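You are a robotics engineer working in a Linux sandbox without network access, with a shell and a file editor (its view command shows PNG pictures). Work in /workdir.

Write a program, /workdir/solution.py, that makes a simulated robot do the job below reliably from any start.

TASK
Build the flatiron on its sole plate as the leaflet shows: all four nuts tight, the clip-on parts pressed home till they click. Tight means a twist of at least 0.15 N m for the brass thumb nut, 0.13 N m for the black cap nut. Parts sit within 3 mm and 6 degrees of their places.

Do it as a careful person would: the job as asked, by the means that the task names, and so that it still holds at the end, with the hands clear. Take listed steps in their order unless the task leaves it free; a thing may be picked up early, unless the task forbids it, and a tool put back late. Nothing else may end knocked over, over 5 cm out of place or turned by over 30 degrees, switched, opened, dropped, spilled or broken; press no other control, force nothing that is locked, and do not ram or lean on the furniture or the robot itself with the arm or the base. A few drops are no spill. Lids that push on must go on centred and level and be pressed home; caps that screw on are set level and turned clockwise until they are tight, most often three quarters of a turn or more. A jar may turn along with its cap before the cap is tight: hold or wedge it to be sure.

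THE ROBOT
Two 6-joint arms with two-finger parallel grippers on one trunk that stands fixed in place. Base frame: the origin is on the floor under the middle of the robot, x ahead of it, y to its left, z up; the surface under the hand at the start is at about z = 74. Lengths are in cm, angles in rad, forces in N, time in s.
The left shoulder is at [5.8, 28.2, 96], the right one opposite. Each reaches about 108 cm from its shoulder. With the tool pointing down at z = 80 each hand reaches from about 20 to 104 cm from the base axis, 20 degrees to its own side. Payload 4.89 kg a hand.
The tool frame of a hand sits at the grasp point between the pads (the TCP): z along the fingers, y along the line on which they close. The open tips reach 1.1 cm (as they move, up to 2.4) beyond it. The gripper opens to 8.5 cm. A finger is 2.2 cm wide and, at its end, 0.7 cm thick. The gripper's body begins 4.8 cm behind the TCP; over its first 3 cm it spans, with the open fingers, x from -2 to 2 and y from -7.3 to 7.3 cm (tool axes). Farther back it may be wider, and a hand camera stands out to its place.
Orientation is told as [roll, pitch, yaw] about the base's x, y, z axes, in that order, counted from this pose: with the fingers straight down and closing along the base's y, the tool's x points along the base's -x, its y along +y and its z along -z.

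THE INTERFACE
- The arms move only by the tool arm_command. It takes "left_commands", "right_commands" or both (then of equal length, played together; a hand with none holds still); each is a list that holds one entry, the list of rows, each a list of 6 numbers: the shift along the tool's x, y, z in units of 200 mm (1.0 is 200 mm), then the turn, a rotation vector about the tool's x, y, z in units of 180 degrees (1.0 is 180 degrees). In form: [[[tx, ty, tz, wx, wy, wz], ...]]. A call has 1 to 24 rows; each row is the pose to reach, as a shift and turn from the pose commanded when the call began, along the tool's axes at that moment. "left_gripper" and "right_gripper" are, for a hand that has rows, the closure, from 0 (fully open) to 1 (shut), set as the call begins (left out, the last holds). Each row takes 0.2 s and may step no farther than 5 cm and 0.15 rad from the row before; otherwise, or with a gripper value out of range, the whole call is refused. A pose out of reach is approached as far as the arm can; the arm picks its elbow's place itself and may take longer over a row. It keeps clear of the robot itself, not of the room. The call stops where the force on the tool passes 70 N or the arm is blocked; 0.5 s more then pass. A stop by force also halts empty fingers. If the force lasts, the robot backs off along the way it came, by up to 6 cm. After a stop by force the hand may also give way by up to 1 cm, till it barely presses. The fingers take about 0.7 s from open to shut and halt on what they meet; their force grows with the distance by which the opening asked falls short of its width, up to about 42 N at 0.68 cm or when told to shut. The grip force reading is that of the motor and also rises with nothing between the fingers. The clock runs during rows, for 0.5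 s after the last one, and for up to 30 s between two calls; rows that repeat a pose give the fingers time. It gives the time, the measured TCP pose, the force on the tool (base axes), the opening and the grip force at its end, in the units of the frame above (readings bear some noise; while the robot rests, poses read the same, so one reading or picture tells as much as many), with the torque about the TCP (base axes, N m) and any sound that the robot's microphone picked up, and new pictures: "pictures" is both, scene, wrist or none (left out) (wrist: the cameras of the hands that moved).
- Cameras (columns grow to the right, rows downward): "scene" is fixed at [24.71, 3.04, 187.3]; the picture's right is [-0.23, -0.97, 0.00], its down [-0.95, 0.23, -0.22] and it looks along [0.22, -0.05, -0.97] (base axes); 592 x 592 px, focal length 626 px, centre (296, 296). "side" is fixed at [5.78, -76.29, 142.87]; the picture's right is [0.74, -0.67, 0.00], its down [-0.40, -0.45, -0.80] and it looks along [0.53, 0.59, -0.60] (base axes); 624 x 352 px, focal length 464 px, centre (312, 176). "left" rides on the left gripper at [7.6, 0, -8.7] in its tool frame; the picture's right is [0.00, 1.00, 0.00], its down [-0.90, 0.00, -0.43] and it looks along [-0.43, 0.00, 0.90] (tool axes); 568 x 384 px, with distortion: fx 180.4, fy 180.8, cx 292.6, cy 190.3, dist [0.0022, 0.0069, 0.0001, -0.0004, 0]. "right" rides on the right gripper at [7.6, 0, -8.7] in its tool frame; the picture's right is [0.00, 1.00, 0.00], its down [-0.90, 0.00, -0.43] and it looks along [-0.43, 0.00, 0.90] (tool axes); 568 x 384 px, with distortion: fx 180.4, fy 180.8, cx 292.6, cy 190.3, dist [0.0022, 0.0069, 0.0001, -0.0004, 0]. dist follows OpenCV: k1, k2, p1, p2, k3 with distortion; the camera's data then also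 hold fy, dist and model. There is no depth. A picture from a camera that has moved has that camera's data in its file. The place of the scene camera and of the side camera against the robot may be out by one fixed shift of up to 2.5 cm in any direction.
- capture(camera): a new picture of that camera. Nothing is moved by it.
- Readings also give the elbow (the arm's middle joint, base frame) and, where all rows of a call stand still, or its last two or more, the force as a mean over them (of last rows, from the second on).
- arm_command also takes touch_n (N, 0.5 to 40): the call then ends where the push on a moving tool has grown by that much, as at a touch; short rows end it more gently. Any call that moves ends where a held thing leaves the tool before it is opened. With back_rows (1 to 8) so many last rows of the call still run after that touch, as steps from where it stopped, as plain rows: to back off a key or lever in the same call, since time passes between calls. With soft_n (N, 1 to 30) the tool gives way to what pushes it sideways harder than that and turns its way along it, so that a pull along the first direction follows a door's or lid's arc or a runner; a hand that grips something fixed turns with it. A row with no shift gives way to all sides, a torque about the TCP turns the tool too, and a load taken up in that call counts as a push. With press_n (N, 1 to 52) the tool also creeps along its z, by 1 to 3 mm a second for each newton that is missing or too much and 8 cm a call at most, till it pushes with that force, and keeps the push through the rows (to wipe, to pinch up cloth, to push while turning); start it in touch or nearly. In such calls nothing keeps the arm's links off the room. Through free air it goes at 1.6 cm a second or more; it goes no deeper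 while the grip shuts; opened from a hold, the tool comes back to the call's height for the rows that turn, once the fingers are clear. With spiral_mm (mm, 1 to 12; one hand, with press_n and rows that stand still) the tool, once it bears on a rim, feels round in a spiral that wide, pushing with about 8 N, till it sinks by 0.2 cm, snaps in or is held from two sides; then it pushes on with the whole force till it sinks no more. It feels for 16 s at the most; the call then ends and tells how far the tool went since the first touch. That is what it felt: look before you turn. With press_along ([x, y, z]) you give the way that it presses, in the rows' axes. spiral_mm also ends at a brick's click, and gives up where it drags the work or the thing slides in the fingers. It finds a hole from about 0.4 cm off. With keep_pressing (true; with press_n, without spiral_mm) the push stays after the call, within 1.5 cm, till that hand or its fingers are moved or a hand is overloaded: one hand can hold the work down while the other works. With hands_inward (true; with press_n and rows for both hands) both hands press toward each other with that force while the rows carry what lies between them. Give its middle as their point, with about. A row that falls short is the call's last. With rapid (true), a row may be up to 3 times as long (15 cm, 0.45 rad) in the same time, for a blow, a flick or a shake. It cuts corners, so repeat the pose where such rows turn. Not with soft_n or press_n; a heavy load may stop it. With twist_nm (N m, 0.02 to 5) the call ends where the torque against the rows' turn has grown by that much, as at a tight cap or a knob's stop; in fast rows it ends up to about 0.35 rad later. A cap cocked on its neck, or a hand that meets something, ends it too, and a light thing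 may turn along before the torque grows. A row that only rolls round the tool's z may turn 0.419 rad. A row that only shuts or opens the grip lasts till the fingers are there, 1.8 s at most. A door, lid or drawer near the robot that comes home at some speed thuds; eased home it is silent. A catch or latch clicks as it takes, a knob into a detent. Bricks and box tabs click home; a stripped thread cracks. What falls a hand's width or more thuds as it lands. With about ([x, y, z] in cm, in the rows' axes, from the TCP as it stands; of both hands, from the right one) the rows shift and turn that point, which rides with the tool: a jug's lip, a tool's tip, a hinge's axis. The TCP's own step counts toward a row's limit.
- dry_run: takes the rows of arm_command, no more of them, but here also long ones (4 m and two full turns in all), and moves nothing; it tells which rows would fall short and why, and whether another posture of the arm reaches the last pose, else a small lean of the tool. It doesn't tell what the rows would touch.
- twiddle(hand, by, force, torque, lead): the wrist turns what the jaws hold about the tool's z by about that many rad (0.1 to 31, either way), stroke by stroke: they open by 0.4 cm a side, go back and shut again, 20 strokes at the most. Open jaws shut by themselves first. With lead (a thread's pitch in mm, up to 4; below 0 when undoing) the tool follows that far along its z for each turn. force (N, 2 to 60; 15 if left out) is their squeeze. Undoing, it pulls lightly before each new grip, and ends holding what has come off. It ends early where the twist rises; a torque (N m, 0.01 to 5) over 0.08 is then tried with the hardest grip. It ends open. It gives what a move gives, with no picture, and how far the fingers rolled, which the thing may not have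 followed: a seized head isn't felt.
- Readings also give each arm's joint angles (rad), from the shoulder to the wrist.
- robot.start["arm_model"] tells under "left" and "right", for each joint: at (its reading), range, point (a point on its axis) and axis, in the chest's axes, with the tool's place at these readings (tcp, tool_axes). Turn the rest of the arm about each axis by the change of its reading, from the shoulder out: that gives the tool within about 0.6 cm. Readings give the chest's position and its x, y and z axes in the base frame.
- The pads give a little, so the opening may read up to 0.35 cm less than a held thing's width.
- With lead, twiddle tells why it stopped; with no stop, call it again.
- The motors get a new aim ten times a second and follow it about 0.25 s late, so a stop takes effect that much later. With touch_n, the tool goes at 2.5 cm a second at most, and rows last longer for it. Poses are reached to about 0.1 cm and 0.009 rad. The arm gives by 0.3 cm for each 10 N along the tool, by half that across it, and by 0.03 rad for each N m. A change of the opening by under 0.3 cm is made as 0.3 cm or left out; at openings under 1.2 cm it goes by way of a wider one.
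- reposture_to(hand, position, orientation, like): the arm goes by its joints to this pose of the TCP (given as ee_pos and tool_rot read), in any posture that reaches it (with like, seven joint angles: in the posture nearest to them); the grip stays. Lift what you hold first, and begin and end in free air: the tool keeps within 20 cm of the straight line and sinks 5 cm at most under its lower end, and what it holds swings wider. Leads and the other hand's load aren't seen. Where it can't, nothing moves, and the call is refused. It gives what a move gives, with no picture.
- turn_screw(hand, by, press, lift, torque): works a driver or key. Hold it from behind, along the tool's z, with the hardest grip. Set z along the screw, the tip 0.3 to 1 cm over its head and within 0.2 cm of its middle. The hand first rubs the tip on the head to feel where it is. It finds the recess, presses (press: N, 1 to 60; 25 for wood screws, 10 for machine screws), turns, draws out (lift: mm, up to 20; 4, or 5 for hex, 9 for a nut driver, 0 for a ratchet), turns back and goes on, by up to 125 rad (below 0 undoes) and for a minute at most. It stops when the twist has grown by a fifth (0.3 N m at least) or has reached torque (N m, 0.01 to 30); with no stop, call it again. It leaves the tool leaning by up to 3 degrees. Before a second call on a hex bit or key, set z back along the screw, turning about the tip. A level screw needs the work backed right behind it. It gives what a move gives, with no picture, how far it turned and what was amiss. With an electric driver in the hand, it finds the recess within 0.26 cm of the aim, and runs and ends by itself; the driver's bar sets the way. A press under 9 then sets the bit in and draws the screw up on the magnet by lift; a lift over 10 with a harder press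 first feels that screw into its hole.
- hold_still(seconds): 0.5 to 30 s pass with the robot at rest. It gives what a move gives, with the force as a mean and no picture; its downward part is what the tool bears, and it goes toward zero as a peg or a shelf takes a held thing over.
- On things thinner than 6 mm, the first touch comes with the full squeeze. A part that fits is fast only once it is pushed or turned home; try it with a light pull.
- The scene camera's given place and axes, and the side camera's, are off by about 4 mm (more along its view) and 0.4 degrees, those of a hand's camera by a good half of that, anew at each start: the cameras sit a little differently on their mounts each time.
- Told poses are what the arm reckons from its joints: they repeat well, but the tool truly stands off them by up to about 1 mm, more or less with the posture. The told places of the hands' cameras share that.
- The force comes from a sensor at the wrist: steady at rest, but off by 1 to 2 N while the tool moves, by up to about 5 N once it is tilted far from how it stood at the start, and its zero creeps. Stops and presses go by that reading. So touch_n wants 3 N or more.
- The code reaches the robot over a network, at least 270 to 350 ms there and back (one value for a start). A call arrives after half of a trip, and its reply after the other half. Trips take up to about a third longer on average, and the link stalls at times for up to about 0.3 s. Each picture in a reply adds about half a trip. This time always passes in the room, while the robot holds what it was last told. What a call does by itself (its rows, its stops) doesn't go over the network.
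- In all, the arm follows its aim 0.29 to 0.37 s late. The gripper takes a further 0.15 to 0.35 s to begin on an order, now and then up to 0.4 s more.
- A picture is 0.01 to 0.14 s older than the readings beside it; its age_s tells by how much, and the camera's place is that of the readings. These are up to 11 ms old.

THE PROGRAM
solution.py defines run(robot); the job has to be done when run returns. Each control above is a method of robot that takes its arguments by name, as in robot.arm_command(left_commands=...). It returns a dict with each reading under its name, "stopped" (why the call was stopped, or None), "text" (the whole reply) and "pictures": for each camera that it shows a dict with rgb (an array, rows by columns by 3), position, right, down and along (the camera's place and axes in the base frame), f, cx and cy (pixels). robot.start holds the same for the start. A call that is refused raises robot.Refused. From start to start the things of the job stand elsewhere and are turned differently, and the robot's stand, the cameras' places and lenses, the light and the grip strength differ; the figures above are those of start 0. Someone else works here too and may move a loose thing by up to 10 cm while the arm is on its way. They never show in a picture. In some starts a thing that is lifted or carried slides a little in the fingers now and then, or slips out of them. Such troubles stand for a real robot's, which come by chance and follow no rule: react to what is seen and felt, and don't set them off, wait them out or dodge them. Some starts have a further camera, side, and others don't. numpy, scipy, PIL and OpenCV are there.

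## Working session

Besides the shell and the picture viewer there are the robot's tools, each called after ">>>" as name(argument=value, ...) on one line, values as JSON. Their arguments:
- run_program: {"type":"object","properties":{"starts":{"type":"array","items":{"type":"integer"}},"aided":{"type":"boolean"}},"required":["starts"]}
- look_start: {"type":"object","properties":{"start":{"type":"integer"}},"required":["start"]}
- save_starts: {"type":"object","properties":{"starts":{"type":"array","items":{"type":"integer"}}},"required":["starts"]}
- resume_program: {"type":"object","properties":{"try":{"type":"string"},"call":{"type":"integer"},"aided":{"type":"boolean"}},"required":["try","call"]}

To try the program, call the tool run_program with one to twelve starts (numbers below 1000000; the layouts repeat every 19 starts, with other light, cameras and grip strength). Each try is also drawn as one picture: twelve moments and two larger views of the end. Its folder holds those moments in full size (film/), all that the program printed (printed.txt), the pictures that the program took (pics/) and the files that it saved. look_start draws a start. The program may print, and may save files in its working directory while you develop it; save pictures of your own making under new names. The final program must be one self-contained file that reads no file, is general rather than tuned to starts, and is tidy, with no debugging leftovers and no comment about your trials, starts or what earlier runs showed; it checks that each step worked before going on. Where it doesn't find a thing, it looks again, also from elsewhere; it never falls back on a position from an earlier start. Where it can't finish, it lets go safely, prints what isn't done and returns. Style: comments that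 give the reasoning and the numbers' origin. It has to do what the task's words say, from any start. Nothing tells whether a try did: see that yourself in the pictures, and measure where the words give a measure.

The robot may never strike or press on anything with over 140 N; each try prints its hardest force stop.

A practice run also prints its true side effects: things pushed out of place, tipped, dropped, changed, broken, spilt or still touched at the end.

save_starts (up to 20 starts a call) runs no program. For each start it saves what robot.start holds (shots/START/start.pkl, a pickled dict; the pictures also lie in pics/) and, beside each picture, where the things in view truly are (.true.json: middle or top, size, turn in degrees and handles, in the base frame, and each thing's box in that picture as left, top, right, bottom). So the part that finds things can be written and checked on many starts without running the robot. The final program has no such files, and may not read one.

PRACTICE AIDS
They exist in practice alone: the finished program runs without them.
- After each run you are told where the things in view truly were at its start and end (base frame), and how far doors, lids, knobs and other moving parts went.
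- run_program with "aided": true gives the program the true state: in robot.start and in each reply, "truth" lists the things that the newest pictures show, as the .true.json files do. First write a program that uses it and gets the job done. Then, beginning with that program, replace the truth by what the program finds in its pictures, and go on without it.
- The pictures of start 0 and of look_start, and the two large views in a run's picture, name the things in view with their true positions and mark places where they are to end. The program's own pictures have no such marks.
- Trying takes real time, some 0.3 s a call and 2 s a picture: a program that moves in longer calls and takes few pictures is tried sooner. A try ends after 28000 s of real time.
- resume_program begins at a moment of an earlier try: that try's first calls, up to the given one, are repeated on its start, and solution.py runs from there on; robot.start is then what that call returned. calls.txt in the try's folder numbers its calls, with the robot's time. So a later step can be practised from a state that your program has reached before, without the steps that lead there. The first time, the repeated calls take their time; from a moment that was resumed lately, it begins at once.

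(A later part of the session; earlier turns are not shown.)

>>> run_program(starts=[19,20,21,22,23,24,25,26,27,28], aided=true)

```text
start 19: the program crashed; ended at 16 s after 10 calls; force stops 0; side effects: none; picture: runs/010_start19/film.png
truly, at the start (base frame, cm): heating element middle [45.0, 26.3, 76.0], turned -90.0 degrees; insulating plate middle [55.5, 26.3, 76.0], turned -90.0 degrees; pressure plate middle [65.7, 34.9, 76.0], turned 166.0 degrees; steel cover middle [69.3, -37.6, 76.6], turned 49.0 degrees; handle deck middle [53.8, -32.4, 76.1], turned -90.0 degrees; brass thumb nut middle [39.2, -7.3, 75.4], turned 138.0 degrees; brass thumb nut middle [44.9, 11.7, 75.4], turned 41.0 degrees; thermal fuse middle [45.5, -0.5, 76.1], turned -90.0 degrees; terminal block middle [50.1, -4.5, 75.4], turned 25.0 degrees; thermostat middle [40.9, 15.8, 75.8], turned -178.0 degrees; black cap nut middle [71.4, 20.1, 75.7], turned -3.0 degrees; black cap nut middle [63.1, 8.4, 75.7], turned -89.0 degrees; heat dial middle [68.1, 13.0, 75.5], turned 52.0 degrees; iron handle middle [43.8, -38.4, 76.3], turned 145.0 degrees; heel rest middle [73.5, -19.1, 75.5], turned 0.0 degrees; cord guard middle [71.0, -1.5, 75.6], turned 85.0 degrees
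truly, at the end (base frame, cm): heating element middle [45.0, 26.3, 76.0], turned -90.0 degrees; insulating plate middle [55.5, 26.3, 76.0], turned -90.0 degrees; pressure plate middle [65.7, 34.9, 76.0], turned 166.0 degrees; steel cover middle [69.3, -37.6, 76.6], turned 49.0 degrees; handle deck middle [53.8, -32.4, 76.1], turned -90.0 degrees; brass thumb nut middle [39.2, -7.3, 75.4], turned 138.0 degrees; brass thumb nut middle [44.9, 11.7, 75.4], turned 41.0 degrees; thermal fuse middle [45.5, -0.5, 76.1], turned -90.0 degrees; terminal block middle [50.1, -4.5, 75.4], turned 25.0 degrees; thermostat middle [40.9, 15.8, 75.8], turned -178.0 degrees; black cap nut middle [71.4, 20.1, 75.7], turned -3.0 degrees; black cap nut middle [63.1, 8.4, 75.7], turned -89.0 degrees; heat dial middle [68.1, 13.0, 75.5], turned 52.0 degrees; iron handle middle [43.8, -38.4, 76.3], turned 145.0 degrees; heel rest middle [73.5, -19.1, 75.5], turned 0.0 degrees; cord guard middle [71.0, -1.5, 75.6], turned 85.0 degrees
Traceback (most recent call last):
  File "/workdir/src/e_arm.py", line 109, in call
    self.read(getattr(self.robot, control)(**arguments))
              ~~~~~~~~~~~~~~~~~~~~~~~~~~~~^^^^^^^^^^^^^
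  File "/workdir/dev.py", line 17, in f
    r=getattr(s._r,name)(**k); s.n+=1; s.t=r.get('t',s.t); s.last=r
Refused: row 11 steps farther than a row can; nothing moved

The above exception was the direct cause of the following exception:

Traceback (most recent call last):
  File "solution.py", line 6, in run
    b.take_turn(arm); b.calibrate(arm); views+=b.sweep(arm)
                      ~~~~~~~~~~~^^^^^
  File "/workdir/src/f_bench.py", line 94, in calibrate
    views.append(self.look_from(arm, arm.facing(middle, turn, 19, aside), ground))
                 ~~~~~~~~~~~~~~^^^^^^^^^^^^^^^^^^^^^^^^^^^^^^^^^^^^^^^^^^^^^^^^^^
  File "/workdir/src/f_bench.py", line 67, in look_from
    arm.travel(T, ground)
    ~~~~~~~~~~^^^^^^^^^^^
  File "/workdir/src/e_arm.py", line 182, in travel
    self.follow(up + across[1:] + [path[-1]] + down + [goal], rapid=not self.held)
    ~~~~~~~~~~~^^^^^^^^^^^^^^^^^^^^^^^^^^^^^^^^^^^^^^^^^^^^^^^^^^^^^^^^^^^^^^^^^^^
  File "/workdir/src/e_arm.py", line 126, in follow
    self.send(poses[first:first + 22], **options)
    ~~~~~~~~~^^^^^^^^^^^^^^^^^^^^^^^^^^^^^^^^^^^^
  File "/workdir/src/e_arm.py", line 119, in send
    self.call('arm_command', **self.rows(poses), **options)
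    ~~~~~~~~~^^^^^^^^^^^^^^^^^^^^^^^^^^^^^^^^^^^^^^^^^^^^^^
  File "/workdir/src/e_arm.py", line 111, in call
    raise Trouble(f'{control} was refused: {refusal}') from refusal
dev.Trouble: arm_command was refused: row 11 steps farther than a row can; nothing moved

start 20: the program crashed; ended at 17 s after 10 calls; force stops 0; side effects: none; picture: runs/010_start20/film.png
truly, at the start (base frame, cm): heating element middle [45.0, 26.3, 76.0], turned -90.0 degrees; insulating plate middle [55.5, 26.3, 76.0], turned -90.0 degrees; pressure plate middle [57.3, 15.3, 75.5], turned 54.0 degrees; steel cover middle [69.8, -27.4, 76.6], turned 92.0 degrees; handle deck middle [53.8, -32.4, 76.1], turned -90.0 degrees; brass thumb nut middle [48.3, -0.3, 75.4], turned 177.0 degrees; brass thumb nut middle [41.5, -4.0, 75.4], turned -115.0 degrees; thermal fuse middle [45.5, -0.5, 76.1], turned -90.0 degrees; terminal block middle [41.0, 10.9, 75.4], turned 161.0 degrees; thermostat middle [46.8, -16.3, 75.8], turned 177.0 degrees; black cap nut middle [70.0, 18.2, 75.7], turned 108.0 degrees; black cap nut middle [65.4, -10.4, 75.7], turned 93.0 degrees; heat dial middle [47.6, -7.0, 75.5], turned -16.0 degrees; iron handle middle [38.4, -34.4, 76.3], turned 87.0 degrees; heel rest middle [71.5, -11.1, 75.6], turned 169.0 degrees; cord guard middle [53.1, -16.8, 75.6], turned -77.0 degrees
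truly, at the end (base frame, cm): heating element middle [45.0, 26.3, 76.0], turned -90.0 degrees; insulating plate middle [55.5, 26.3, 76.0], turned -90.0 degrees; pressure plate middle [57.3, 15.3, 75.5], turned 54.0 degrees; steel cover middle [69.8, -27.4, 76.6], turned 92.0 degrees; handle deck middle [53.8, -32.4, 76.1], turned -90.0 degrees; brass thumb nut middle [48.3, -0.3, 75.4], turned 177.0 degrees; brass thumb nut middle [41.5, -4.0, 75.4], turned -115.0 degrees; thermal fuse middle [45.5, -0.5, 76.1], turned -90.0 degrees; terminal block middle [41.0, 10.9, 75.4], turned 161.0 degrees; thermostat middle [46.8, -16.3, 75.8], turned 177.0 degrees; black cap nut middle [70.0, 18.2, 75.7], turned 108.0 degrees; black cap nut middle [65.4, -10.4, 75.7], turned 93.0 degrees; heat dial middle [47.6, -7.0, 75.5], turned -16.0 degrees; iron handle middle [38.4, -34.4, 76.3], turned 87.0 degrees; heel rest middle [71.5, -11.1, 75.6], turned 169.0 degrees; cord guard middle [53.1, -16.8, 75.6], turned -77.0 degrees
Traceback (most recent call last):
  File "/workdir/src/e_arm.py", line 109, in call
    self.read(getattr(self.robot, control)(**arguments))
              ~~~~~~~~~~~~~~~~~~~~~~~~~~~~^^^^^^^^^^^^^
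  File "/workdir/dev.py", line 17, in f
    r=getattr(s._r,name)(**k); s.n+=1; s.t=r.get('t',s.t); s.last=r
Refused: row 11 steps farther than a row can; nothing moved

The above exception was the direct cause of the following exception:

Traceback (most recent call last):
  File "solution.py", line 6, in run
    b.take_turn(arm); b.calibrate(arm); views+=b.sweep(arm)
                      ~~~~~~~~~~~^^^^^
  File "/workdir/src/f_bench.py", line 94, in calibrate
    views.append(self.look_from(arm, arm.facing(middle, turn, 19, aside), ground))
                 ~~~~~~~~~~~~~~^^^^^^^^^^^^^^^^^^^^^^^^^^^^^^^^^^^^^^^^^^^^^^^^^^
  File "/workdir/src/f_bench.py", line 67, in look_from
    arm.travel(T, ground)
    ~~~~~~~~~~^^^^^^^^^^^
  File "/workdir/src/e_arm.py", line 182, in travel
    self.follow(up + across[1:] + [path[-1]] + down + [goal], rapid=not self.held)
    ~~~~~~~~~~~^^^^^^^^^^^^^^^^^^^^^^^^^^^^^^^^^^^^^^^^^^^^^^^^^^^^^^^^^^^^^^^^^^^
  File "/workdir/src/e_arm.py", line 126, in follow
    self.send(poses[first:first + 22], **options)
    ~~~~~~~~~^^^^^^^^^^^^^^^^^^^^^^^^^^^^^^^^^^^^
  File "/workdir/src/e_arm.py", line 119, in send
    self.call('arm_command', **self.rows(poses), **options)
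    ~~~~~~~~~^^^^^^^^^^^^^^^^^^^^^^^^^^^^^^^^^^^^^^^^^^^^^^
  File "/workdir/src/e_arm.py", line 111, in call
    raise Trouble(f'{control} was refused: {refusal}') from refusal
dev.Trouble: arm_command was refused: row 11 steps farther than a row can; nothing moved

start 21: the program crashed; ended at 19 s after 10 calls; force stops 0; side effects: none; picture: runs/010_start21/film.png
truly, at the start (base frame, cm): heating element middle [40.0, 16.3, 76.0], turned -90.0 degrees; insulating plate middle [50.5, 16.3, 76.0], turned -90.0 degrees; pressure plate middle [37.2, 7.0, 75.9], turned -54.0 degrees; steel cover middle [60.8, -42.9, 76.6], turned -90.0 degrees; handle deck middle [48.8, -42.4, 76.1], turned -90.0 degrees; brass thumb nut middle [32.6, -24.1, 75.0], turned 97.0 degrees; brass thumb nut middle [57.4, 7.3, 75.4], turned 31.0 degrees; thermal fuse middle [40.5, -10.5, 76.1], turned -90.0 degrees; terminal block middle [50.9, -26.9, 75.4], turned 169.0 degrees; thermostat middle [60.9, -14.4, 75.8], turned -158.0 degrees; black cap nut middle [37.5, -4.4, 75.7], turned 40.0 degrees; black cap nut middle [60.6, -1.8, 75.7], turned -179.0 degrees; heat dial middle [58.1, 16.9, 75.5], turned -113.0 degrees; iron handle middle [39.5, -36.1, 76.3], turned 98.0 degrees; heel rest middle [63.4, -30.1, 75.6], turned -93.0 degrees; cord guard middle [31.9, -39.9, 74.7], turned 42.0 degrees
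truly, at the end (base frame, cm): heating element middle [40.0, 16.3, 76.0], turned -90.0 degrees; insulating plate middle [50.5, 16.3, 76.0], turned -90.0 degrees; pressure plate middle [37.2, 7.0, 75.9], turned -54.0 degrees; steel cover middle [60.8, -42.9, 76.6], turned -90.0 degrees; handle deck middle [48.8, -42.4, 76.1], turned -90.0 degrees; brass thumb nut middle [32.6, -24.1, 75.0], turned 97.0 degrees; brass thumb nut middle [57.4, 7.3, 75.4], turned 31.0 degrees; thermal fuse middle [40.5, -10.5, 76.1], turned -90.0 degrees; terminal block middle [50.9, -26.9, 75.4], turned 169.0 degrees; thermostat middle [60.9, -14.4, 75.8], turned -158.0 degrees; black cap nut middle [37.5, -4.4, 75.7], turned 40.0 degrees; black cap nut middle [60.6, -1.8, 75.7], turned -179.0 degrees; heat dial middle [58.1, 16.9, 75.5], turned -113.0 degrees; iron handle middle [39.5, -36.1, 76.3], turned 98.0 degrees; heel rest middle [63.4, -30.1, 75.6], turned -93.0 degrees; cord guard middle [31.9, -39.9, 74.7], turned 42.0 degrees
Traceback (most recent call last):
  File "/workdir/src/e_arm.py", line 109, in call
    self.read(getattr(self.robot, control)(**arguments))
              ~~~~~~~~~~~~~~~~~~~~~~~~~~~~^^^^^^^^^^^^^
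  File "/workdir/dev.py", line 17, in f
    r=getattr(s._r,name)(**k); s.n+=1; s.t=r.get('t',s.t); s.last=r
Refused: row 12 steps farther than a row can; nothing moved

The above exception was the direct cause of the following exception:

Traceback (most recent call last):
  File "solution.py", line 6, in run
    b.take_turn(arm); b.calibrate(arm); views+=b.sweep(arm)
                      ~~~~~~~~~~~^^^^^
  File "/workdir/src/f_bench.py", line 94, in calibrate
    views.append(self.look_from(arm, arm.facing(middle, turn, 19, aside), ground))
                 ~~~~~~~~~~~~~~^^^^^^^^^^^^^^^^^^^^^^^^^^^^^^^^^^^^^^^^^^^^^^^^^^
  File "/workdir/src/f_bench.py", line 67, in look_from
    arm.travel(T, ground)
    ~~~~~~~~~~^^^^^^^^^^^
  File "/workdir/src/e_arm.py", line 182, in travel
    self.follow(up + across[1:] + [path[-1]] + down + [goal], rapid=not self.held)
    ~~~~~~~~~~~^^^^^^^^^^^^^^^^^^^^^^^^^^^^^^^^^^^^^^^^^^^^^^^^^^^^^^^^^^^^^^^^^^^
  File "/workdir/src/e_arm.py", line 126, in follow
    self.send(poses[first:first + 22], **options)
    ~~~~~~~~~^^^^^^^^^^^^^^^^^^^^^^^^^^^^^^^^^^^^
  File "/workdir/src/e_arm.py", line 119, in send
    self.call('arm_command', **self.rows(poses), **options)
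    ~~~~~~~~~^^^^^^^^^^^^^^^^^^^^^^^^^^^^^^^^^^^^^^^^^^^^^^
  File "/workdir/src/e_arm.py", line 111, in call
    raise Trouble(f'{control} was refused: {refusal}') from refusal
dev.Trouble: arm_command was refused: row 12 steps farther than a row can; nothing moved

start 22: the program crashed; ended at 18 s after 10 calls; force stops 0; side effects: none; picture: runs/010_start22/film.png
truly, at the start (base frame, cm): heating element middle [60.0, 16.3, 76.0], turned -90.0 degrees; insulating plate middle [70.5, 16.3, 76.0], turned -90.0 degrees; pressure plate middle [83.1, 21.5, 76.4], turned -143.0 degrees; steel cover middle [85.3, -42.8, 76.6], turned -70.0 degrees; handle deck middle [68.8, -42.4, 76.1], turned -90.0 degrees; brass thumb nut middle [54.8, -13.8, 75.4], turned 24.0 degrees; brass thumb nut middle [56.6, -5.6, 75.4], turned 178.0 degrees; thermal fuse middle [60.5, -10.5, 76.1], turned -90.0 degrees; terminal block middle [62.4, -47.8, 75.4], turned 23.0 degrees; thermostat middle [67.6, 4.6, 75.8], turned -64.0 degrees; black cap nut middle [75.8, 3.1, 75.7], turned 128.0 degrees; black cap nut middle [68.0, -28.8, 75.7], turned -178.0 degrees; heat dial middle [88.4, -4.2, 75.4], turned 156.0 degrees; iron handle middle [54.1, -43.6, 76.3], turned -83.0 degrees; heel rest middle [72.5, -0.1, 75.6], turned 92.0 degrees; cord guard middle [62.6, -21.4, 75.6], turned -179.0 degrees
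truly, at the end (base frame, cm): heating element middle [60.0, 16.3, 76.0], turned -90.0 degrees; insulating plate middle [70.5, 16.3, 76.0], turned -90.0 degrees; pressure plate middle [83.1, 21.5, 76.4], turned -143.0 degrees; steel cover middle [85.3, -42.8, 76.6], turned -70.0 degrees; handle deck middle [68.8, -42.4, 76.1], turned -90.0 degrees; brass thumb nut middle [54.8, -13.8, 75.4], turned 24.0 degrees; brass thumb nut middle [56.6, -5.6, 75.4], turned 178.0 degrees; thermal fuse middle [60.5, -10.5, 76.1], turned -90.0 degrees; terminal block middle [62.4, -47.8, 75.4], turned 23.0 degrees; thermostat middle [67.6, 4.6, 75.8], turned -64.0 degrees; black cap nut middle [75.8, 3.1, 75.7], turned 128.0 degrees; black cap nut middle [68.0, -28.8, 75.7], turned -178.0 degrees; heat dial middle [88.4, -4.2, 75.4], turned 156.0 degrees; iron handle middle [54.1, -43.6, 76.3], turned -83.0 degrees; heel rest middle [72.5, -0.1, 75.6], turned 92.0 degrees; cord guard middle [62.6, -21.4, 75.6], turned -179.0 degrees
Traceback (most recent call last):
  File "/workdir/src/e_arm.py", line 109, in call
    self.read(getattr(self.robot, control)(**arguments))
              ~~~~~~~~~~~~~~~~~~~~~~~~~~~~^^^^^^^^^^^^^
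  File "/workdir/dev.py", line 17, in f
    r=getattr(s._r,name)(**k); s.n+=1; s.t=r.get('t',s.t); s.last=r
Refused: row 11 steps farther than a row can; nothing moved

The above exception was the direct cause of the following exception:

Traceback (most recent call last):
  File "solution.py", line 6, in run
    b.take_turn(arm); b.calibrate(arm); views+=b.sweep(arm)
                      ~~~~~~~~~~~^^^^^
  File "/workdir/src/f_bench.py", line 94, in calibrate
    views.append(self.look_from(arm, arm.facing(middle, turn, 19, aside), ground))
                 ~~~~~~~~~~~~~~^^^^^^^^^^^^^^^^^^^^^^^^^^^^^^^^^^^^^^^^^^^^^^^^^^
  File "/workdir/src/f_bench.py", line 67, in look_from
    arm.travel(T, ground)
    ~~~~~~~~~~^^^^^^^^^^^
  File "/workdir/src/e_arm.py", line 182, in travel
    self.follow(up + across[1:] + [path[-1]] + down + [goal], rapid=not self.held)
    ~~~~~~~~~~~^^^^^^^^^^^^^^^^^^^^^^^^^^^^^^^^^^^^^^^^^^^^^^^^^^^^^^^^^^^^^^^^^^^
  File "/workdir/src/e_arm.py", line 126, in follow
    self.send(poses[first:first + 22], **options)
    ~~~~~~~~~^^^^^^^^^^^^^^^^^^^^^^^^^^^^^^^^^^^^
  File "/workdir/src/e_arm.py", line 119, in send
    self.call('arm_command', **self.rows(poses), **options)
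    ~~~~~~~~~^^^^^^^^^^^^^^^^^^^^^^^^^^^^^^^^^^^^^^^^^^^^^^
  File "/workdir/src/e_arm.py", line 111, in call
    raise Trouble(f'{control} was refused: {refusal}') from refusal
dev.Trouble: arm_command was refused: row 11 steps farther than a row can; nothing moved

start 23: the program crashed; ended at 18 s after 10 calls; force stops 0; side effects: none; picture: runs/010_start23/film.png
truly, at the start (base frame, cm): heating element middle [55.0, 16.3, 76.0], turned -90.0 degrees; insulating plate middle [65.5, 16.3, 76.0], turned -90.0 degrees; pressure plate middle [79.4, 12.3, 76.4], turned 143.0 degrees; steel cover middle [80.6, -46.9, 76.6], turned -160.0 degrees; handle deck middle [63.8, -42.4, 76.1], turned -90.0 degrees; brass thumb nut middle [51.6, -5.1, 75.4], turned -5.0 degrees; brass thumb nut middle [49.4, -31.4, 75.4], turned -96.0 degrees; thermal fuse middle [55.5, -10.5, 76.1], turned -90.0 degrees; terminal block middle [50.2, -39.6, 75.4], turned -120.0 degrees; thermostat middle [78.9, -21.0, 75.8], turned 39.0 degrees; black cap nut middle [82.3, 2.0, 75.7], turned -26.0 degrees; black cap nut middle [50.5, -19.3, 75.7], turned 125.0 degrees; heat dial middle [71.4, -28.2, 75.5], turned -98.0 degrees; iron handle middle [60.8, -37.0, 77.3], turned -94.0 degrees; heel rest middle [78.1, -34.0, 75.6], turned -78.0 degrees; cord guard middle [55.4, -5.8, 75.6], turned -96.0 degrees
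truly, at the end (base frame, cm): heating element middle [55.0, 16.3, 76.0], turned -90.0 degrees; insulating plate middle [65.5, 16.3, 76.0], turned -90.0 degrees; pressure plate middle [79.4, 12.3, 76.4], turned 143.0 degrees; steel cover middle [80.6, -46.9, 76.6], turned -160.0 degrees; handle deck middle [63.8, -42.4, 76.1], turned -90.0 degrees; brass thumb nut middle [51.6, -5.1, 75.4], turned -5.0 degrees; brass thumb nut middle [49.4, -31.4, 75.4], turned -96.0 degrees; thermal fuse middle [55.5, -10.5, 76.1], turned -90.0 degrees; terminal block middle [50.2, -39.6, 75.4], turned -120.0 degrees; thermostat middle [78.9, -21.0, 75.8], turned 39.0 degrees; black cap nut middle [82.3, 2.0, 75.7], turned -26.0 degrees; black cap nut middle [50.5, -19.3, 75.7], turned 125.0 degrees; heat dial middle [71.4, -28.2, 75.5], turned -98.0 degrees; iron handle middle [60.8, -37.0, 77.3], turned -94.0 degrees; heel rest middle [78.1, -34.0, 75.6], turned -78.0 degrees; cord guard middle [55.4, -5.8, 75.6], turned -96.0 degrees
Traceback (most recent call last):
  File "/workdir/src/e_arm.py", line 109, in call
    self.read(getattr(self.robot, control)(**arguments))
              ~~~~~~~~~~~~~~~~~~~~~~~~~~~~^^^^^^^^^^^^^
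  File "/workdir/dev.py", line 17, in f
    r=getattr(s._r,name)(**k); s.n+=1; s.t=r.get('t',s.t); s.last=r
Refused: row 11 steps farther than a row can; nothing moved

The above exception was the direct cause of the following exception:

Traceback (most recent call last):
  File "solution.py", line 6, in run
    b.take_turn(arm); b.calibrate(arm); views+=b.sweep(arm)
                      ~~~~~~~~~~~^^^^^
  File "/workdir/src/f_bench.py", line 94, in calibrate
    views.append(self.look_from(arm, arm.facing(middle, turn, 19, aside), ground))
                 ~~~~~~~~~~~~~~^^^^^^^^^^^^^^^^^^^^^^^^^^^^^^^^^^^^^^^^^^^^^^^^^^
  File "/workdir/src/f_bench.py", line 67, in look_from
    arm.travel(T, ground)
    ~~~~~~~~~~^^^^^^^^^^^
  File "/workdir/src/e_arm.py", line 182, in travel
    self.follow(up + across[1:] + [path[-1]] + down + [goal], rapid=not self.held)
    ~~~~~~~~~~~^^^^^^^^^^^^^^^^^^^^^^^^^^^^^^^^^^^^^^^^^^^^^^^^^^^^^^^^^^^^^^^^^^^
  File "/workdir/src/e_arm.py", line 126, in follow
    self.send(poses[first:first + 22], **options)
    ~~~~~~~~~^^^^^^^^^^^^^^^^^^^^^^^^^^^^^^^^^^^^
  File "/workdir/src/e_arm.py", line 119, in send
    self.call('arm_command', **self.rows(poses), **options)
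    ~~~~~~~~~^^^^^^^^^^^^^^^^^^^^^^^^^^^^^^^^^^^^^^^^^^^^^^
  File "/workdir/src/e_arm.py", line 111, in call
    raise Trouble(f'{control} was refused: {refusal}') from refusal
dev.Trouble: arm_command was refused: row 11 steps farther than a row can; nothing moved

start 24: the program crashed; ended at 18 s after 10 calls; force stops 0; side effects: none; picture: runs/010_start24/film.png
truly, at the start (base frame, cm): heating element middle [50.0, 26.3, 76.0], turned -90.0 degrees; insulating plate middle [60.5, 26.3, 76.0], turned -90.0 degrees; pressure plate middle [75.4, 15.6, 75.5], turned 136.0 degrees; steel cover middle [76.8, -36.3, 76.6], turned -28.0 degrees; handle deck middle [58.8, -32.4, 76.1], turned -90.0 degrees; brass thumb nut middle [45.8, -15.8, 75.4], turned 29.0 degrees; brass thumb nut middle [64.1, 11.3, 75.4], turned 38.0 degrees; thermal fuse middle [50.5, -0.5, 76.1], turned -90.0 degrees; terminal block middle [43.2, -24.9, 75.2], turned -180.0 degrees; thermostat middle [50.4, 11.1, 75.8], turned 70.0 degrees; black cap nut middle [58.4, 37.5, 75.7], turned 142.0 degrees; black cap nut middle [56.1, 16.4, 75.7], turned -87.0 degrees; heat dial middle [43.6, 5.8, 75.4], turned -120.0 degrees; iron handle middle [48.0, -39.3, 76.3], turned -94.0 degrees; heel rest middle [66.7, -17.9, 75.6], turned -96.0 degrees; cord guard middle [75.1, 4.5, 75.6], turned 173.0 degrees
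truly, at the end (base frame, cm): heating element middle [50.0, 26.3, 76.0], turned -90.0 degrees; insulating plate middle [60.5, 26.3, 76.0], turned -90.0 degrees; pressure plate middle [75.4, 15.6, 75.5], turned 136.0 degrees; steel cover middle [76.8, -36.3, 76.6], turned -28.0 degrees; handle deck middle [58.8, -32.4, 76.1], turned -90.0 degrees; brass thumb nut middle [45.8, -15.8, 75.4], turned 29.0 degrees; brass thumb nut middle [64.1, 11.3, 75.4], turned 38.0 degrees; thermal fuse middle [50.5, -0.5, 76.1], turned -90.0 degrees; terminal block middle [43.2, -24.9, 75.2], turned -180.0 degrees; thermostat middle [50.4, 11.1, 75.8], turned 70.0 degrees; black cap nut middle [58.4, 37.5, 75.7], turned 142.0 degrees; black cap nut middle [56.1, 16.4, 75.7], turned -87.0 degrees; heat dial middle [43.6, 5.8, 75.4], turned -120.0 degrees; iron handle middle [48.0, -39.3, 76.3], turned -94.0 degrees; heel rest middle [66.7, -17.9, 75.6], turned -96.0 degrees; cord guard middle [75.1, 4.5, 75.6], turned 173.0 degrees
Traceback (most recent call last):
  File "/workdir/src/e_arm.py", line 109, in call
    self.read(getattr(self.robot, control)(**arguments))
              ~~~~~~~~~~~~~~~~~~~~~~~~~~~~^^^^^^^^^^^^^
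  File "/workdir/dev.py", line 17, in f
    r=getattr(s._r,name)(**k); s.n+=1; s.t=r.get('t',s.t); s.last=r
Refused: row 11 steps farther than a row can; nothing moved

The above exception was the direct cause of the following exception:

Traceback (most recent call last):
  File "solution.py", line 6, in run
    b.take_turn(arm); b.calibrate(arm); views+=b.sweep(arm)
                      ~~~~~~~~~~~^^^^^
  File "/workdir/src/f_bench.py", line 94, in calibrate
    views.append(self.look_from(arm, arm.facing(middle, turn, 19, aside), ground))
                 ~~~~~~~~~~~~~~^^^^^^^^^^^^^^^^^^^^^^^^^^^^^^^^^^^^^^^^^^^^^^^^^^
  File "/workdir/src/f_bench.py", line 67, in look_from
    arm.travel(T, ground)
    ~~~~~~~~~~^^^^^^^^^^^
  File "/workdir/src/e_arm.py", line 182, in travel
    self.follow(up + across[1:] + [path[-1]] + down + [goal], rapid=not self.held)
    ~~~~~~~~~~~^^^^^^^^^^^^^^^^^^^^^^^^^^^^^^^^^^^^^^^^^^^^^^^^^^^^^^^^^^^^^^^^^^^
  File "/workdir/src/e_arm.py", line 126, in follow
    self.send(poses[first:first + 22], **options)
    ~~~~~~~~~^^^^^^^^^^^^^^^^^^^^^^^^^^^^^^^^^^^^
  File "/workdir/src/e_arm.py", line 119, in send
    self.call('arm_command', **self.rows(poses), **options)
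    ~~~~~~~~~^^^^^^^^^^^^^^^^^^^^^^^^^^^^^^^^^^^^^^^^^^^^^^
  File "/workdir/src/e_arm.py", line 111, in call
    raise Trouble(f'{control} was refused: {refusal}') from refusal
dev.Trouble: arm_command was refused: row 11 steps farther than a row can; nothing moved

start 25: the program crashed; ended at 16 s after 10 calls; force stops 0; side effects: none; picture: runs/010_start25/film.png
truly, at the start (base frame, cm): heating element middle [55.0, 26.3, 76.0], turned -90.0 degrees; insulating plate middle [65.5, 26.3, 76.0], turned -90.0 degrees; pressure plate middle [80.2, 33.3, 76.4], turned 35.0 degrees; steel cover middle [78.9, -36.1, 76.6], turned -180.0 degrees; handle deck middle [63.8, -32.4, 76.1], turned -90.0 degrees; brass thumb nut middle [68.5, 16.1, 75.4], turned 162.0 degrees; brass thumb nut middle [77.0, 15.5, 75.4], turned -101.0 degrees; thermal fuse middle [55.5, -0.5, 76.1], turned -90.0 degrees; terminal block middle [59.1, 8.5, 75.4], turned 17.0 degrees; thermostat middle [48.7, -22.5, 75.3], turned 121.0 degrees; black cap nut middle [78.5, 20.5, 75.7], turned -118.0 degrees; black cap nut middle [69.0, -17.1, 75.7], turned 41.0 degrees; heat dial middle [48.6, 0.8, 75.4], turned -158.0 degrees; iron handle middle [53.1, -39.7, 76.3], turned -176.0 degrees; heel rest middle [80.3, -0.1, 75.6], turned 140.0 degrees; cord guard middle [64.5, 13.5, 75.6], turned 100.0 degrees
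truly, at the end (base frame, cm): heating element middle [55.0, 26.3, 76.0], turned -90.0 degrees; insulating plate middle [65.5, 26.3, 76.0], turned -90.0 degrees; pressure plate middle [80.2, 33.3, 76.4], turned 35.0 degrees; steel cover middle [78.9, -36.1, 76.6], turned -180.0 degrees; handle deck middle [63.8, -32.4, 76.1], turned -90.0 degrees; brass thumb nut middle [68.5, 16.1, 75.4], turned 162.0 degrees; brass thumb nut middle [77.0, 15.5, 75.4], turned -101.0 degrees; thermal fuse middle [55.5, -0.5, 76.1], turned -90.0 degrees; terminal block middle [59.1, 8.5, 75.4], turned 17.0 degrees; thermostat middle [48.7, -22.5, 75.3], turned 121.0 degrees; black cap nut middle [78.5, 20.5, 75.7], turned -118.0 degrees; black cap nut middle [69.0, -17.1, 75.7], turned 41.0 degrees; heat dial middle [48.6, 0.8, 75.4], turned -158.0 degrees; iron handle middle [53.1, -39.7, 76.3], turned -176.0 degrees; heel rest middle [80.3, -0.1, 75.6], turned 140.0 degrees; cord guard middle [64.5, 13.5, 75.6], turned 100.0 degrees
Traceback (most recent call last):
  File "/workdir/src/e_arm.py", line 109, in call
    self.read(getattr(self.robot, control)(**arguments))
              ~~~~~~~~~~~~~~~~~~~~~~~~~~~~^^^^^^^^^^^^^
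  File "/workdir/dev.py", line 17, in f
    r=getattr(s._r,name)(**k); s.n+=1; s.t=r.get('t',s.t); s.last=r
Refused: row 10 steps farther than a row can; nothing moved

The above exception was the direct cause of the following exception:

Traceback (most recent call last):
  File "solution.py", line 6, in run
    b.take_turn(arm); b.calibrate(arm); views+=b.sweep(arm)
                      ~~~~~~~~~~~^^^^^
  File "/workdir/src/f_bench.py", line 94, in calibrate
    views.append(self.look_from(arm, arm.facing(middle, turn, 19, aside), ground))
                 ~~~~~~~~~~~~~~^^^^^^^^^^^^^^^^^^^^^^^^^^^^^^^^^^^^^^^^^^^^^^^^^^
  File "/workdir/src/f_bench.py", line 67, in look_from
    arm.travel(T, ground)
    ~~~~~~~~~~^^^^^^^^^^^
  File "/workdir/src/e_arm.py", line 182, in travel
    self.follow(up + across[1:] + [path[-1]] + down + [goal], rapid=not self.held)
    ~~~~~~~~~~~^^^^^^^^^^^^^^^^^^^^^^^^^^^^^^^^^^^^^^^^^^^^^^^^^^^^^^^^^^^^^^^^^^^
  File "/workdir/src/e_arm.py", line 126, in follow
    self.send(poses[first:first + 22], **options)
    ~~~~~~~~~^^^^^^^^^^^^^^^^^^^^^^^^^^^^^^^^^^^^
  File "/workdir/src/e_arm.py", line 119, in send
    self.call('arm_command', **self.rows(poses), **options)
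    ~~~~~~~~~^^^^^^^^^^^^^^^^^^^^^^^^^^^^^^^^^^^^^^^^^^^^^^
  File "/workdir/src/e_arm.py", line 111, in call
    raise Trouble(f'{control} was refused: {refusal}') from refusal
dev.Trouble: arm_command was refused: row 10 steps farther than a row can; nothing moved

start 26: the program crashed; ended at 17 s after 10 calls; force stops 0; side effects: none; picture: runs/010_start26/film.png
truly, at the start (base frame, cm): heating element middle [55.0, 21.3, 76.0], turned -90.0 degrees; insulating plate middle [65.5, 21.3, 76.0], turned -90.0 degrees; pressure plate middle [80.9, 7.8, 75.5], turned 67.0 degrees; steel cover middle [82.4, -41.3, 76.6], turned -21.0 degrees; handle deck middle [63.8, -37.4, 76.1], turned -90.0 degrees; brass thumb nut middle [47.9, -19.1, 75.0], turned 86.0 degrees; brass thumb nut middle [77.1, -0.1, 75.4], turned -21.0 degrees; thermal fuse middle [55.5, -5.5, 76.1], turned -90.0 degrees; terminal block middle [50.7, -1.0, 75.4], turned -112.0 degrees; thermostat middle [70.1, 5.9, 75.8], turned 102.0 degrees; black cap nut middle [57.5, -16.0, 75.7], turned -173.0 degrees; black cap nut middle [72.2, -22.9, 75.7], turned -24.0 degrees; heat dial middle [48.6, -7.2, 75.4], turned 71.0 degrees; iron handle middle [53.9, -43.2, 76.3], turned 104.0 degrees; heel rest middle [82.1, -15.8, 75.6], turned -172.0 degrees; cord guard middle [75.8, -19.6, 75.6], turned 132.0 degrees
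truly, at the end (base frame, cm): heating element middle [55.0, 21.3, 76.0], turned -90.0 degrees; insulating plate middle [65.5, 21.3, 76.0], turned -90.0 degrees; pressure plate middle [80.9, 7.8, 75.5], turned 67.0 degrees; steel cover middle [82.4, -41.3, 76.6], turned -21.0 degrees; handle deck middle [63.8, -37.4, 76.1], turned -90.0 degrees; brass thumb nut middle [47.9, -19.1, 75.0], turned 86.0 degrees; brass thumb nut middle [77.1, -0.1, 75.4], turned -21.0 degrees; thermal fuse middle [55.5, -5.5, 76.1], turned -90.0 degrees; terminal block middle [50.7, -1.0, 75.4], turned -112.0 degrees; thermostat middle [70.1, 5.9, 75.8], turned 102.0 degrees; black cap nut middle [57.5, -16.0, 75.7], turned -173.0 degrees; black cap nut middle [72.2, -22.9, 75.7], turned -24.0 degrees; heat dial middle [48.6, -7.2, 75.4], turned 71.0 degrees; iron handle middle [53.9, -43.2, 76.3], turned 104.0 degrees; heel rest middle [82.1, -15.8, 75.6], turned -172.0 degrees; cord guard middle [75.8, -19.6, 75.6], turned 132.0 degrees
Traceback (most recent call last):
  File "/workdir/src/e_arm.py", line 109, in call
    self.read(getattr(self.robot, control)(**arguments))
              ~~~~~~~~~~~~~~~~~~~~~~~~~~~~^^^^^^^^^^^^^
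  File "/workdir/dev.py", line 17, in f
    r=getattr(s._r,name)(**k); s.n+=1; s.t=r.get('t',s.t); s.last=r
Refused: row 10 steps farther than a row can; nothing moved

The above exception was the direct cause of the following exception:

Traceback (most recent call last):
  File "solution.py", line 6, in run
    b.take_turn(arm); b.calibrate(arm); views+=b.sweep(arm)
                      ~~~~~~~~~~~^^^^^
  File "/workdir/src/f_bench.py", line 94, in calibrate
    views.append(self.look_from(arm, arm.facing(middle, turn, 19, aside), ground))
                 ~~~~~~~~~~~~~~^^^^^^^^^^^^^^^^^^^^^^^^^^^^^^^^^^^^^^^^^^^^^^^^^^
  File "/workdir/src/f_bench.py", line 67, in look_from
    arm.travel(T, ground)
    ~~~~~~~~~~^^^^^^^^^^^
  File "/workdir/src/e_arm.py", line 182, in travel
    self.follow(up + across[1:] + [path[-1]] + down + [goal], rapid=not self.held)
    ~~~~~~~~~~~^^^^^^^^^^^^^^^^^^^^^^^^^^^^^^^^^^^^^^^^^^^^^^^^^^^^^^^^^^^^^^^^^^^
  File "/workdir/src/e_arm.py", line 126, in follow
    self.send(poses[first:first + 22], **options)
    ~~~~~~~~~^^^^^^^^^^^^^^^^^^^^^^^^^^^^^^^^^^^^
  File "/workdir/src/e_arm.py", line 119, in send
    self.call('arm_command', **self.rows(poses), **options)
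    ~~~~~~~~~^^^^^^^^^^^^^^^^^^^^^^^^^^^^^^^^^^^^^^^^^^^^^^
  File "/workdir/src/e_arm.py", line 111, in call
    raise Trouble(f'{control} was refused: {refusal}') from refusal
dev.Trouble: arm_command was refused: row 10 steps farther than a row can; nothing moved

start 27: the program crashed; ended at 17 s after 10 calls; force stops 0; side effects: none; picture: runs/010_start27/film.png
truly, at the start (base frame, cm): heating element middle [50.0, 21.3, 76.0], turned -90.0 degrees; insulating plate middle [60.5, 21.3, 76.0], turned -90.0 degrees; pressure plate middle [74.6, 30.5, 76.1], turned 67.0 degrees; steel cover middle [70.8, -37.9, 76.6], turned -90.0 degrees; handle deck middle [58.8, -37.4, 76.1], turned -90.0 degrees; brass thumb nut middle [43.2, 19.8, 75.0], turned 155.0 degrees; brass thumb nut middle [46.7, -12.7, 75.4], turned 144.0 degrees; thermal fuse middle [50.5, -5.5, 76.1], turned -90.0 degrees; terminal block middle [41.8, -4.6, 74.5], turned 180.0 degrees; thermostat middle [43.9, -23.7, 75.2], turned 87.0 degrees; black cap nut middle [77.4, 3.5, 75.7], turned 149.0 degrees; black cap nut middle [44.7, -17.3, 75.7], turned 122.0 degrees; heat dial middle [53.2, 1.6, 75.5], turned -165.0 degrees; iron handle middle [46.9, -34.5, 76.3], turned -46.0 degrees; heel rest middle [75.5, -18.3, 75.6], turned 113.0 degrees; cord guard middle [69.5, 15.4, 75.6], turned -117.0 degrees
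truly, at the end (base frame, cm): heating element middle [50.0, 21.3, 76.0], turned -90.0 degrees; insulating plate middle [60.5, 21.3, 76.0], turned -90.0 degrees; pressure plate middle [74.6, 30.5, 76.1], turned 67.0 degrees; steel cover middle [70.8, -37.9, 76.6], turned -90.0 degrees; handle deck middle [58.8, -37.4, 76.1], turned -90.0 degrees; brass thumb nut middle [43.2, 19.8, 75.0], turned 155.0 degrees; brass thumb nut middle [46.7, -12.7, 75.4], turned 144.0 degrees; thermal fuse middle [50.5, -5.5, 76.1], turned -90.0 degrees; terminal block middle [41.8, -4.6, 74.5], turned 180.0 degrees; thermostat middle [43.9, -23.7, 75.2], turned 87.0 degrees; black cap nut middle [77.4, 3.5, 75.7], turned 149.0 degrees; black cap nut middle [44.7, -17.3, 75.7], turned 122.0 degrees; heat dial middle [53.2, 1.6, 75.5], turned -165.0 degrees; iron handle middle [46.9, -34.5, 76.3], turned -46.0 degrees; heel rest middle [75.5, -18.3, 75.6], turned 113.0 degrees; cord guard middle [69.5, 15.4, 75.6], turned -117.0 degrees
Traceback (most recent call last):
  File "/workdir/src/e_arm.py", line 109, in call
    self.read(getattr(self.robot, control)(**arguments))
              ~~~~~~~~~~~~~~~~~~~~~~~~~~~~^^^^^^^^^^^^^
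  File "/workdir/dev.py", line 17, in f
    r=getattr(s._r,name)(**k); s.n+=1; s.t=r.get('t',s.t); s.last=r
Refused: row 11 steps farther than a row can; nothing moved

The above exception was the direct cause of the following exception:

Traceback (most recent call last):
  File "solution.py", line 6, in run
    b.take_turn(arm); b.calibrate(arm); views+=b.sweep(arm)
                      ~~~~~~~~~~~^^^^^
  File "/workdir/src/f_bench.py", line 94, in calibrate
    views.append(self.look_from(arm, arm.facing(middle, turn, 19, aside), ground))
                 ~~~~~~~~~~~~~~^^^^^^^^^^^^^^^^^^^^^^^^^^^^^^^^^^^^^^^^^^^^^^^^^^
  File "/workdir/src/f_bench.py", line 67, in look_from
    arm.travel(T, ground)
    ~~~~~~~~~~^^^^^^^^^^^
  File "/workdir/src/e_arm.py", line 182, in travel
    self.follow(up + across[1:] + [path[-1]] + down + [goal], rapid=not self.held)
    ~~~~~~~~~~~^^^^^^^^^^^^^^^^^^^^^^^^^^^^^^^^^^^^^^^^^^^^^^^^^^^^^^^^^^^^^^^^^^^
  File "/workdir/src/e_arm.py", line 126, in follow
    self.send(poses[first:first + 22], **options)
    ~~~~~~~~~^^^^^^^^^^^^^^^^^^^^^^^^^^^^^^^^^^^^
  File "/workdir/src/e_arm.py", line 119, in send
    self.call('arm_command', **self.rows(poses), **options)
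    ~~~~~~~~~^^^^^^^^^^^^^^^^^^^^^^^^^^^^^^^^^^^^^^^^^^^^^^
  File "/workdir/src/e_arm.py", line 111, in call
    raise Trouble(f'{control} was refused: {refusal}') from refusal
dev.Trouble: arm_command was refused: row 11 steps farther than a row can; nothing moved

start 28: the program crashed; ended at 17 s after 10 calls; force stops 0; side effects: none; picture: runs/010_start28/film.png
truly, at the start (base frame, cm): heating element middle [50.0, 36.3, 76.0], turned -90.0 degrees; insulating plate middle [60.5, 36.3, 76.0], turned -90.0 degrees; pressure plate middle [76.9, 38.1, 75.9], turned -37.0 degrees; steel cover middle [79.0, -26.6, 76.6], turned 10.0 degrees; handle deck middle [58.8, -22.4, 76.1], turned -90.0 degrees; brass thumb nut middle [70.1, 24.0, 75.4], turned -75.0 degrees; brass thumb nut middle [79.2, 3.5, 75.0], turned 92.0 degrees; thermal fuse middle [50.5, 9.5, 76.1], turned -90.0 degrees; terminal block middle [54.2, 13.2, 75.4], turned 13.0 degrees; thermostat middle [62.2, 21.5, 75.8], turned 165.0 degrees; black cap nut middle [55.5, 21.5, 75.7], turned 58.0 degrees; black cap nut middle [68.0, -7.0, 75.7], turned 15.0 degrees; heat dial middle [73.8, 14.2, 75.5], turned 113.0 degrees; iron handle middle [46.3, -19.8, 76.3], turned 112.0 degrees; heel rest middle [58.1, -8.2, 75.6], turned 19.0 degrees; cord guard middle [53.9, 2.6, 75.6], turned -154.0 degrees
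truly, at the end (base frame, cm): heating element middle [50.0, 36.3, 76.0], turned -90.0 degrees; insulating plate middle [60.5, 36.3, 76.0], turned -90.0 degrees; pressure plate middle [76.9, 38.1, 75.9], turned -37.0 degrees; steel cover middle [79.0, -26.6, 76.6], turned 10.0 degrees; handle deck middle [58.8, -22.4, 76.1], turned -90.0 degrees; brass thumb nut middle [70.1, 24.0, 75.4], turned -75.0 degrees; brass thumb nut middle [79.2, 3.5, 75.0], turned 92.0 degrees; thermal fuse middle [50.5, 9.5, 76.1], turned -90.0 degrees; terminal block middle [54.2, 13.2, 75.4], turned 13.0 degrees; thermostat middle [62.2, 21.5, 75.8], turned 165.0 degrees; black cap nut middle [55.5, 21.5, 75.7], turned 58.0 degrees; black cap nut middle [68.0, -7.0, 75.7], turned 15.0 degrees; heat dial middle [73.8, 14.2, 75.5], turned 113.0 degrees; iron handle middle [46.3, -19.8, 76.3], turned 112.0 degrees; heel rest middle [58.1, -8.2, 75.6], turned 19.0 degrees; cord guard middle [53.9, 2.6, 75.6], turned -154.0 degrees
Traceback (most recent call last):
  File "/workdir/src/e_arm.py", line 109, in call
    self.read(getattr(self.robot, control)(**arguments))
              ~~~~~~~~~~~~~~~~~~~~~~~~~~~~^^^^^^^^^^^^^
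  File "/workdir/dev.py", line 17, in f
    r=getattr(s._r,name)(**k); s.n+=1; s.t=r.get('t',s.t); s.last=r
Refused: row 1 steps farther than a row can; nothing moved

The above exception was the direct cause of the following exception:

Traceback (most recent call last):
  File "solution.py", line 6, in run
    b.take_turn(arm); b.calibrate(arm); views+=b.sweep(arm)
                      ~~~~~~~~~~~^^^^^
  File "/workdir/src/f_bench.py", line 94, in calibrate
    views.append(self.look_from(arm, arm.facing(middle, turn, 19, aside), ground))
                 ~~~~~~~~~~~~~~^^^^^^^^^^^^^^^^^^^^^^^^^^^^^^^^^^^^^^^^^^^^^^^^^^
  File "/workdir/src/f_bench.py", line 67, in look_from
    arm.travel(T, ground)
    ~~~~~~~~~~^^^^^^^^^^^
  File "/workdir/src/e_arm.py", line 182, in travel
    self.follow(up + across[1:] + [path[-1]] + down + [goal], rapid=not self.held)
    ~~~~~~~~~~~^^^^^^^^^^^^^^^^^^^^^^^^^^^^^^^^^^^^^^^^^^^^^^^^^^^^^^^^^^^^^^^^^^^
  File "/workdir/src/e_arm.py", line 126, in follow
    self.send(poses[first:first + 22], **options)
    ~~~~~~~~~^^^^^^^^^^^^^^^^^^^^^^^^^^^^^^^^^^^^
  File "/workdir/src/e_arm.py", line 119, in send
    self.call('arm_command', **self.rows(poses), **options)
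    ~~~~~~~~~^^^^^^^^^^^^^^^^^^^^^^^^^^^^^^^^^^^^^^^^^^^^^^
  File "/workdir/src/e_arm.py", line 111, in call
    raise Trouble(f'{control} was refused: {refusal}') from refusal
dev.Trouble: arm_command was refused: row 1 steps farther than a row can; nothing moved
```

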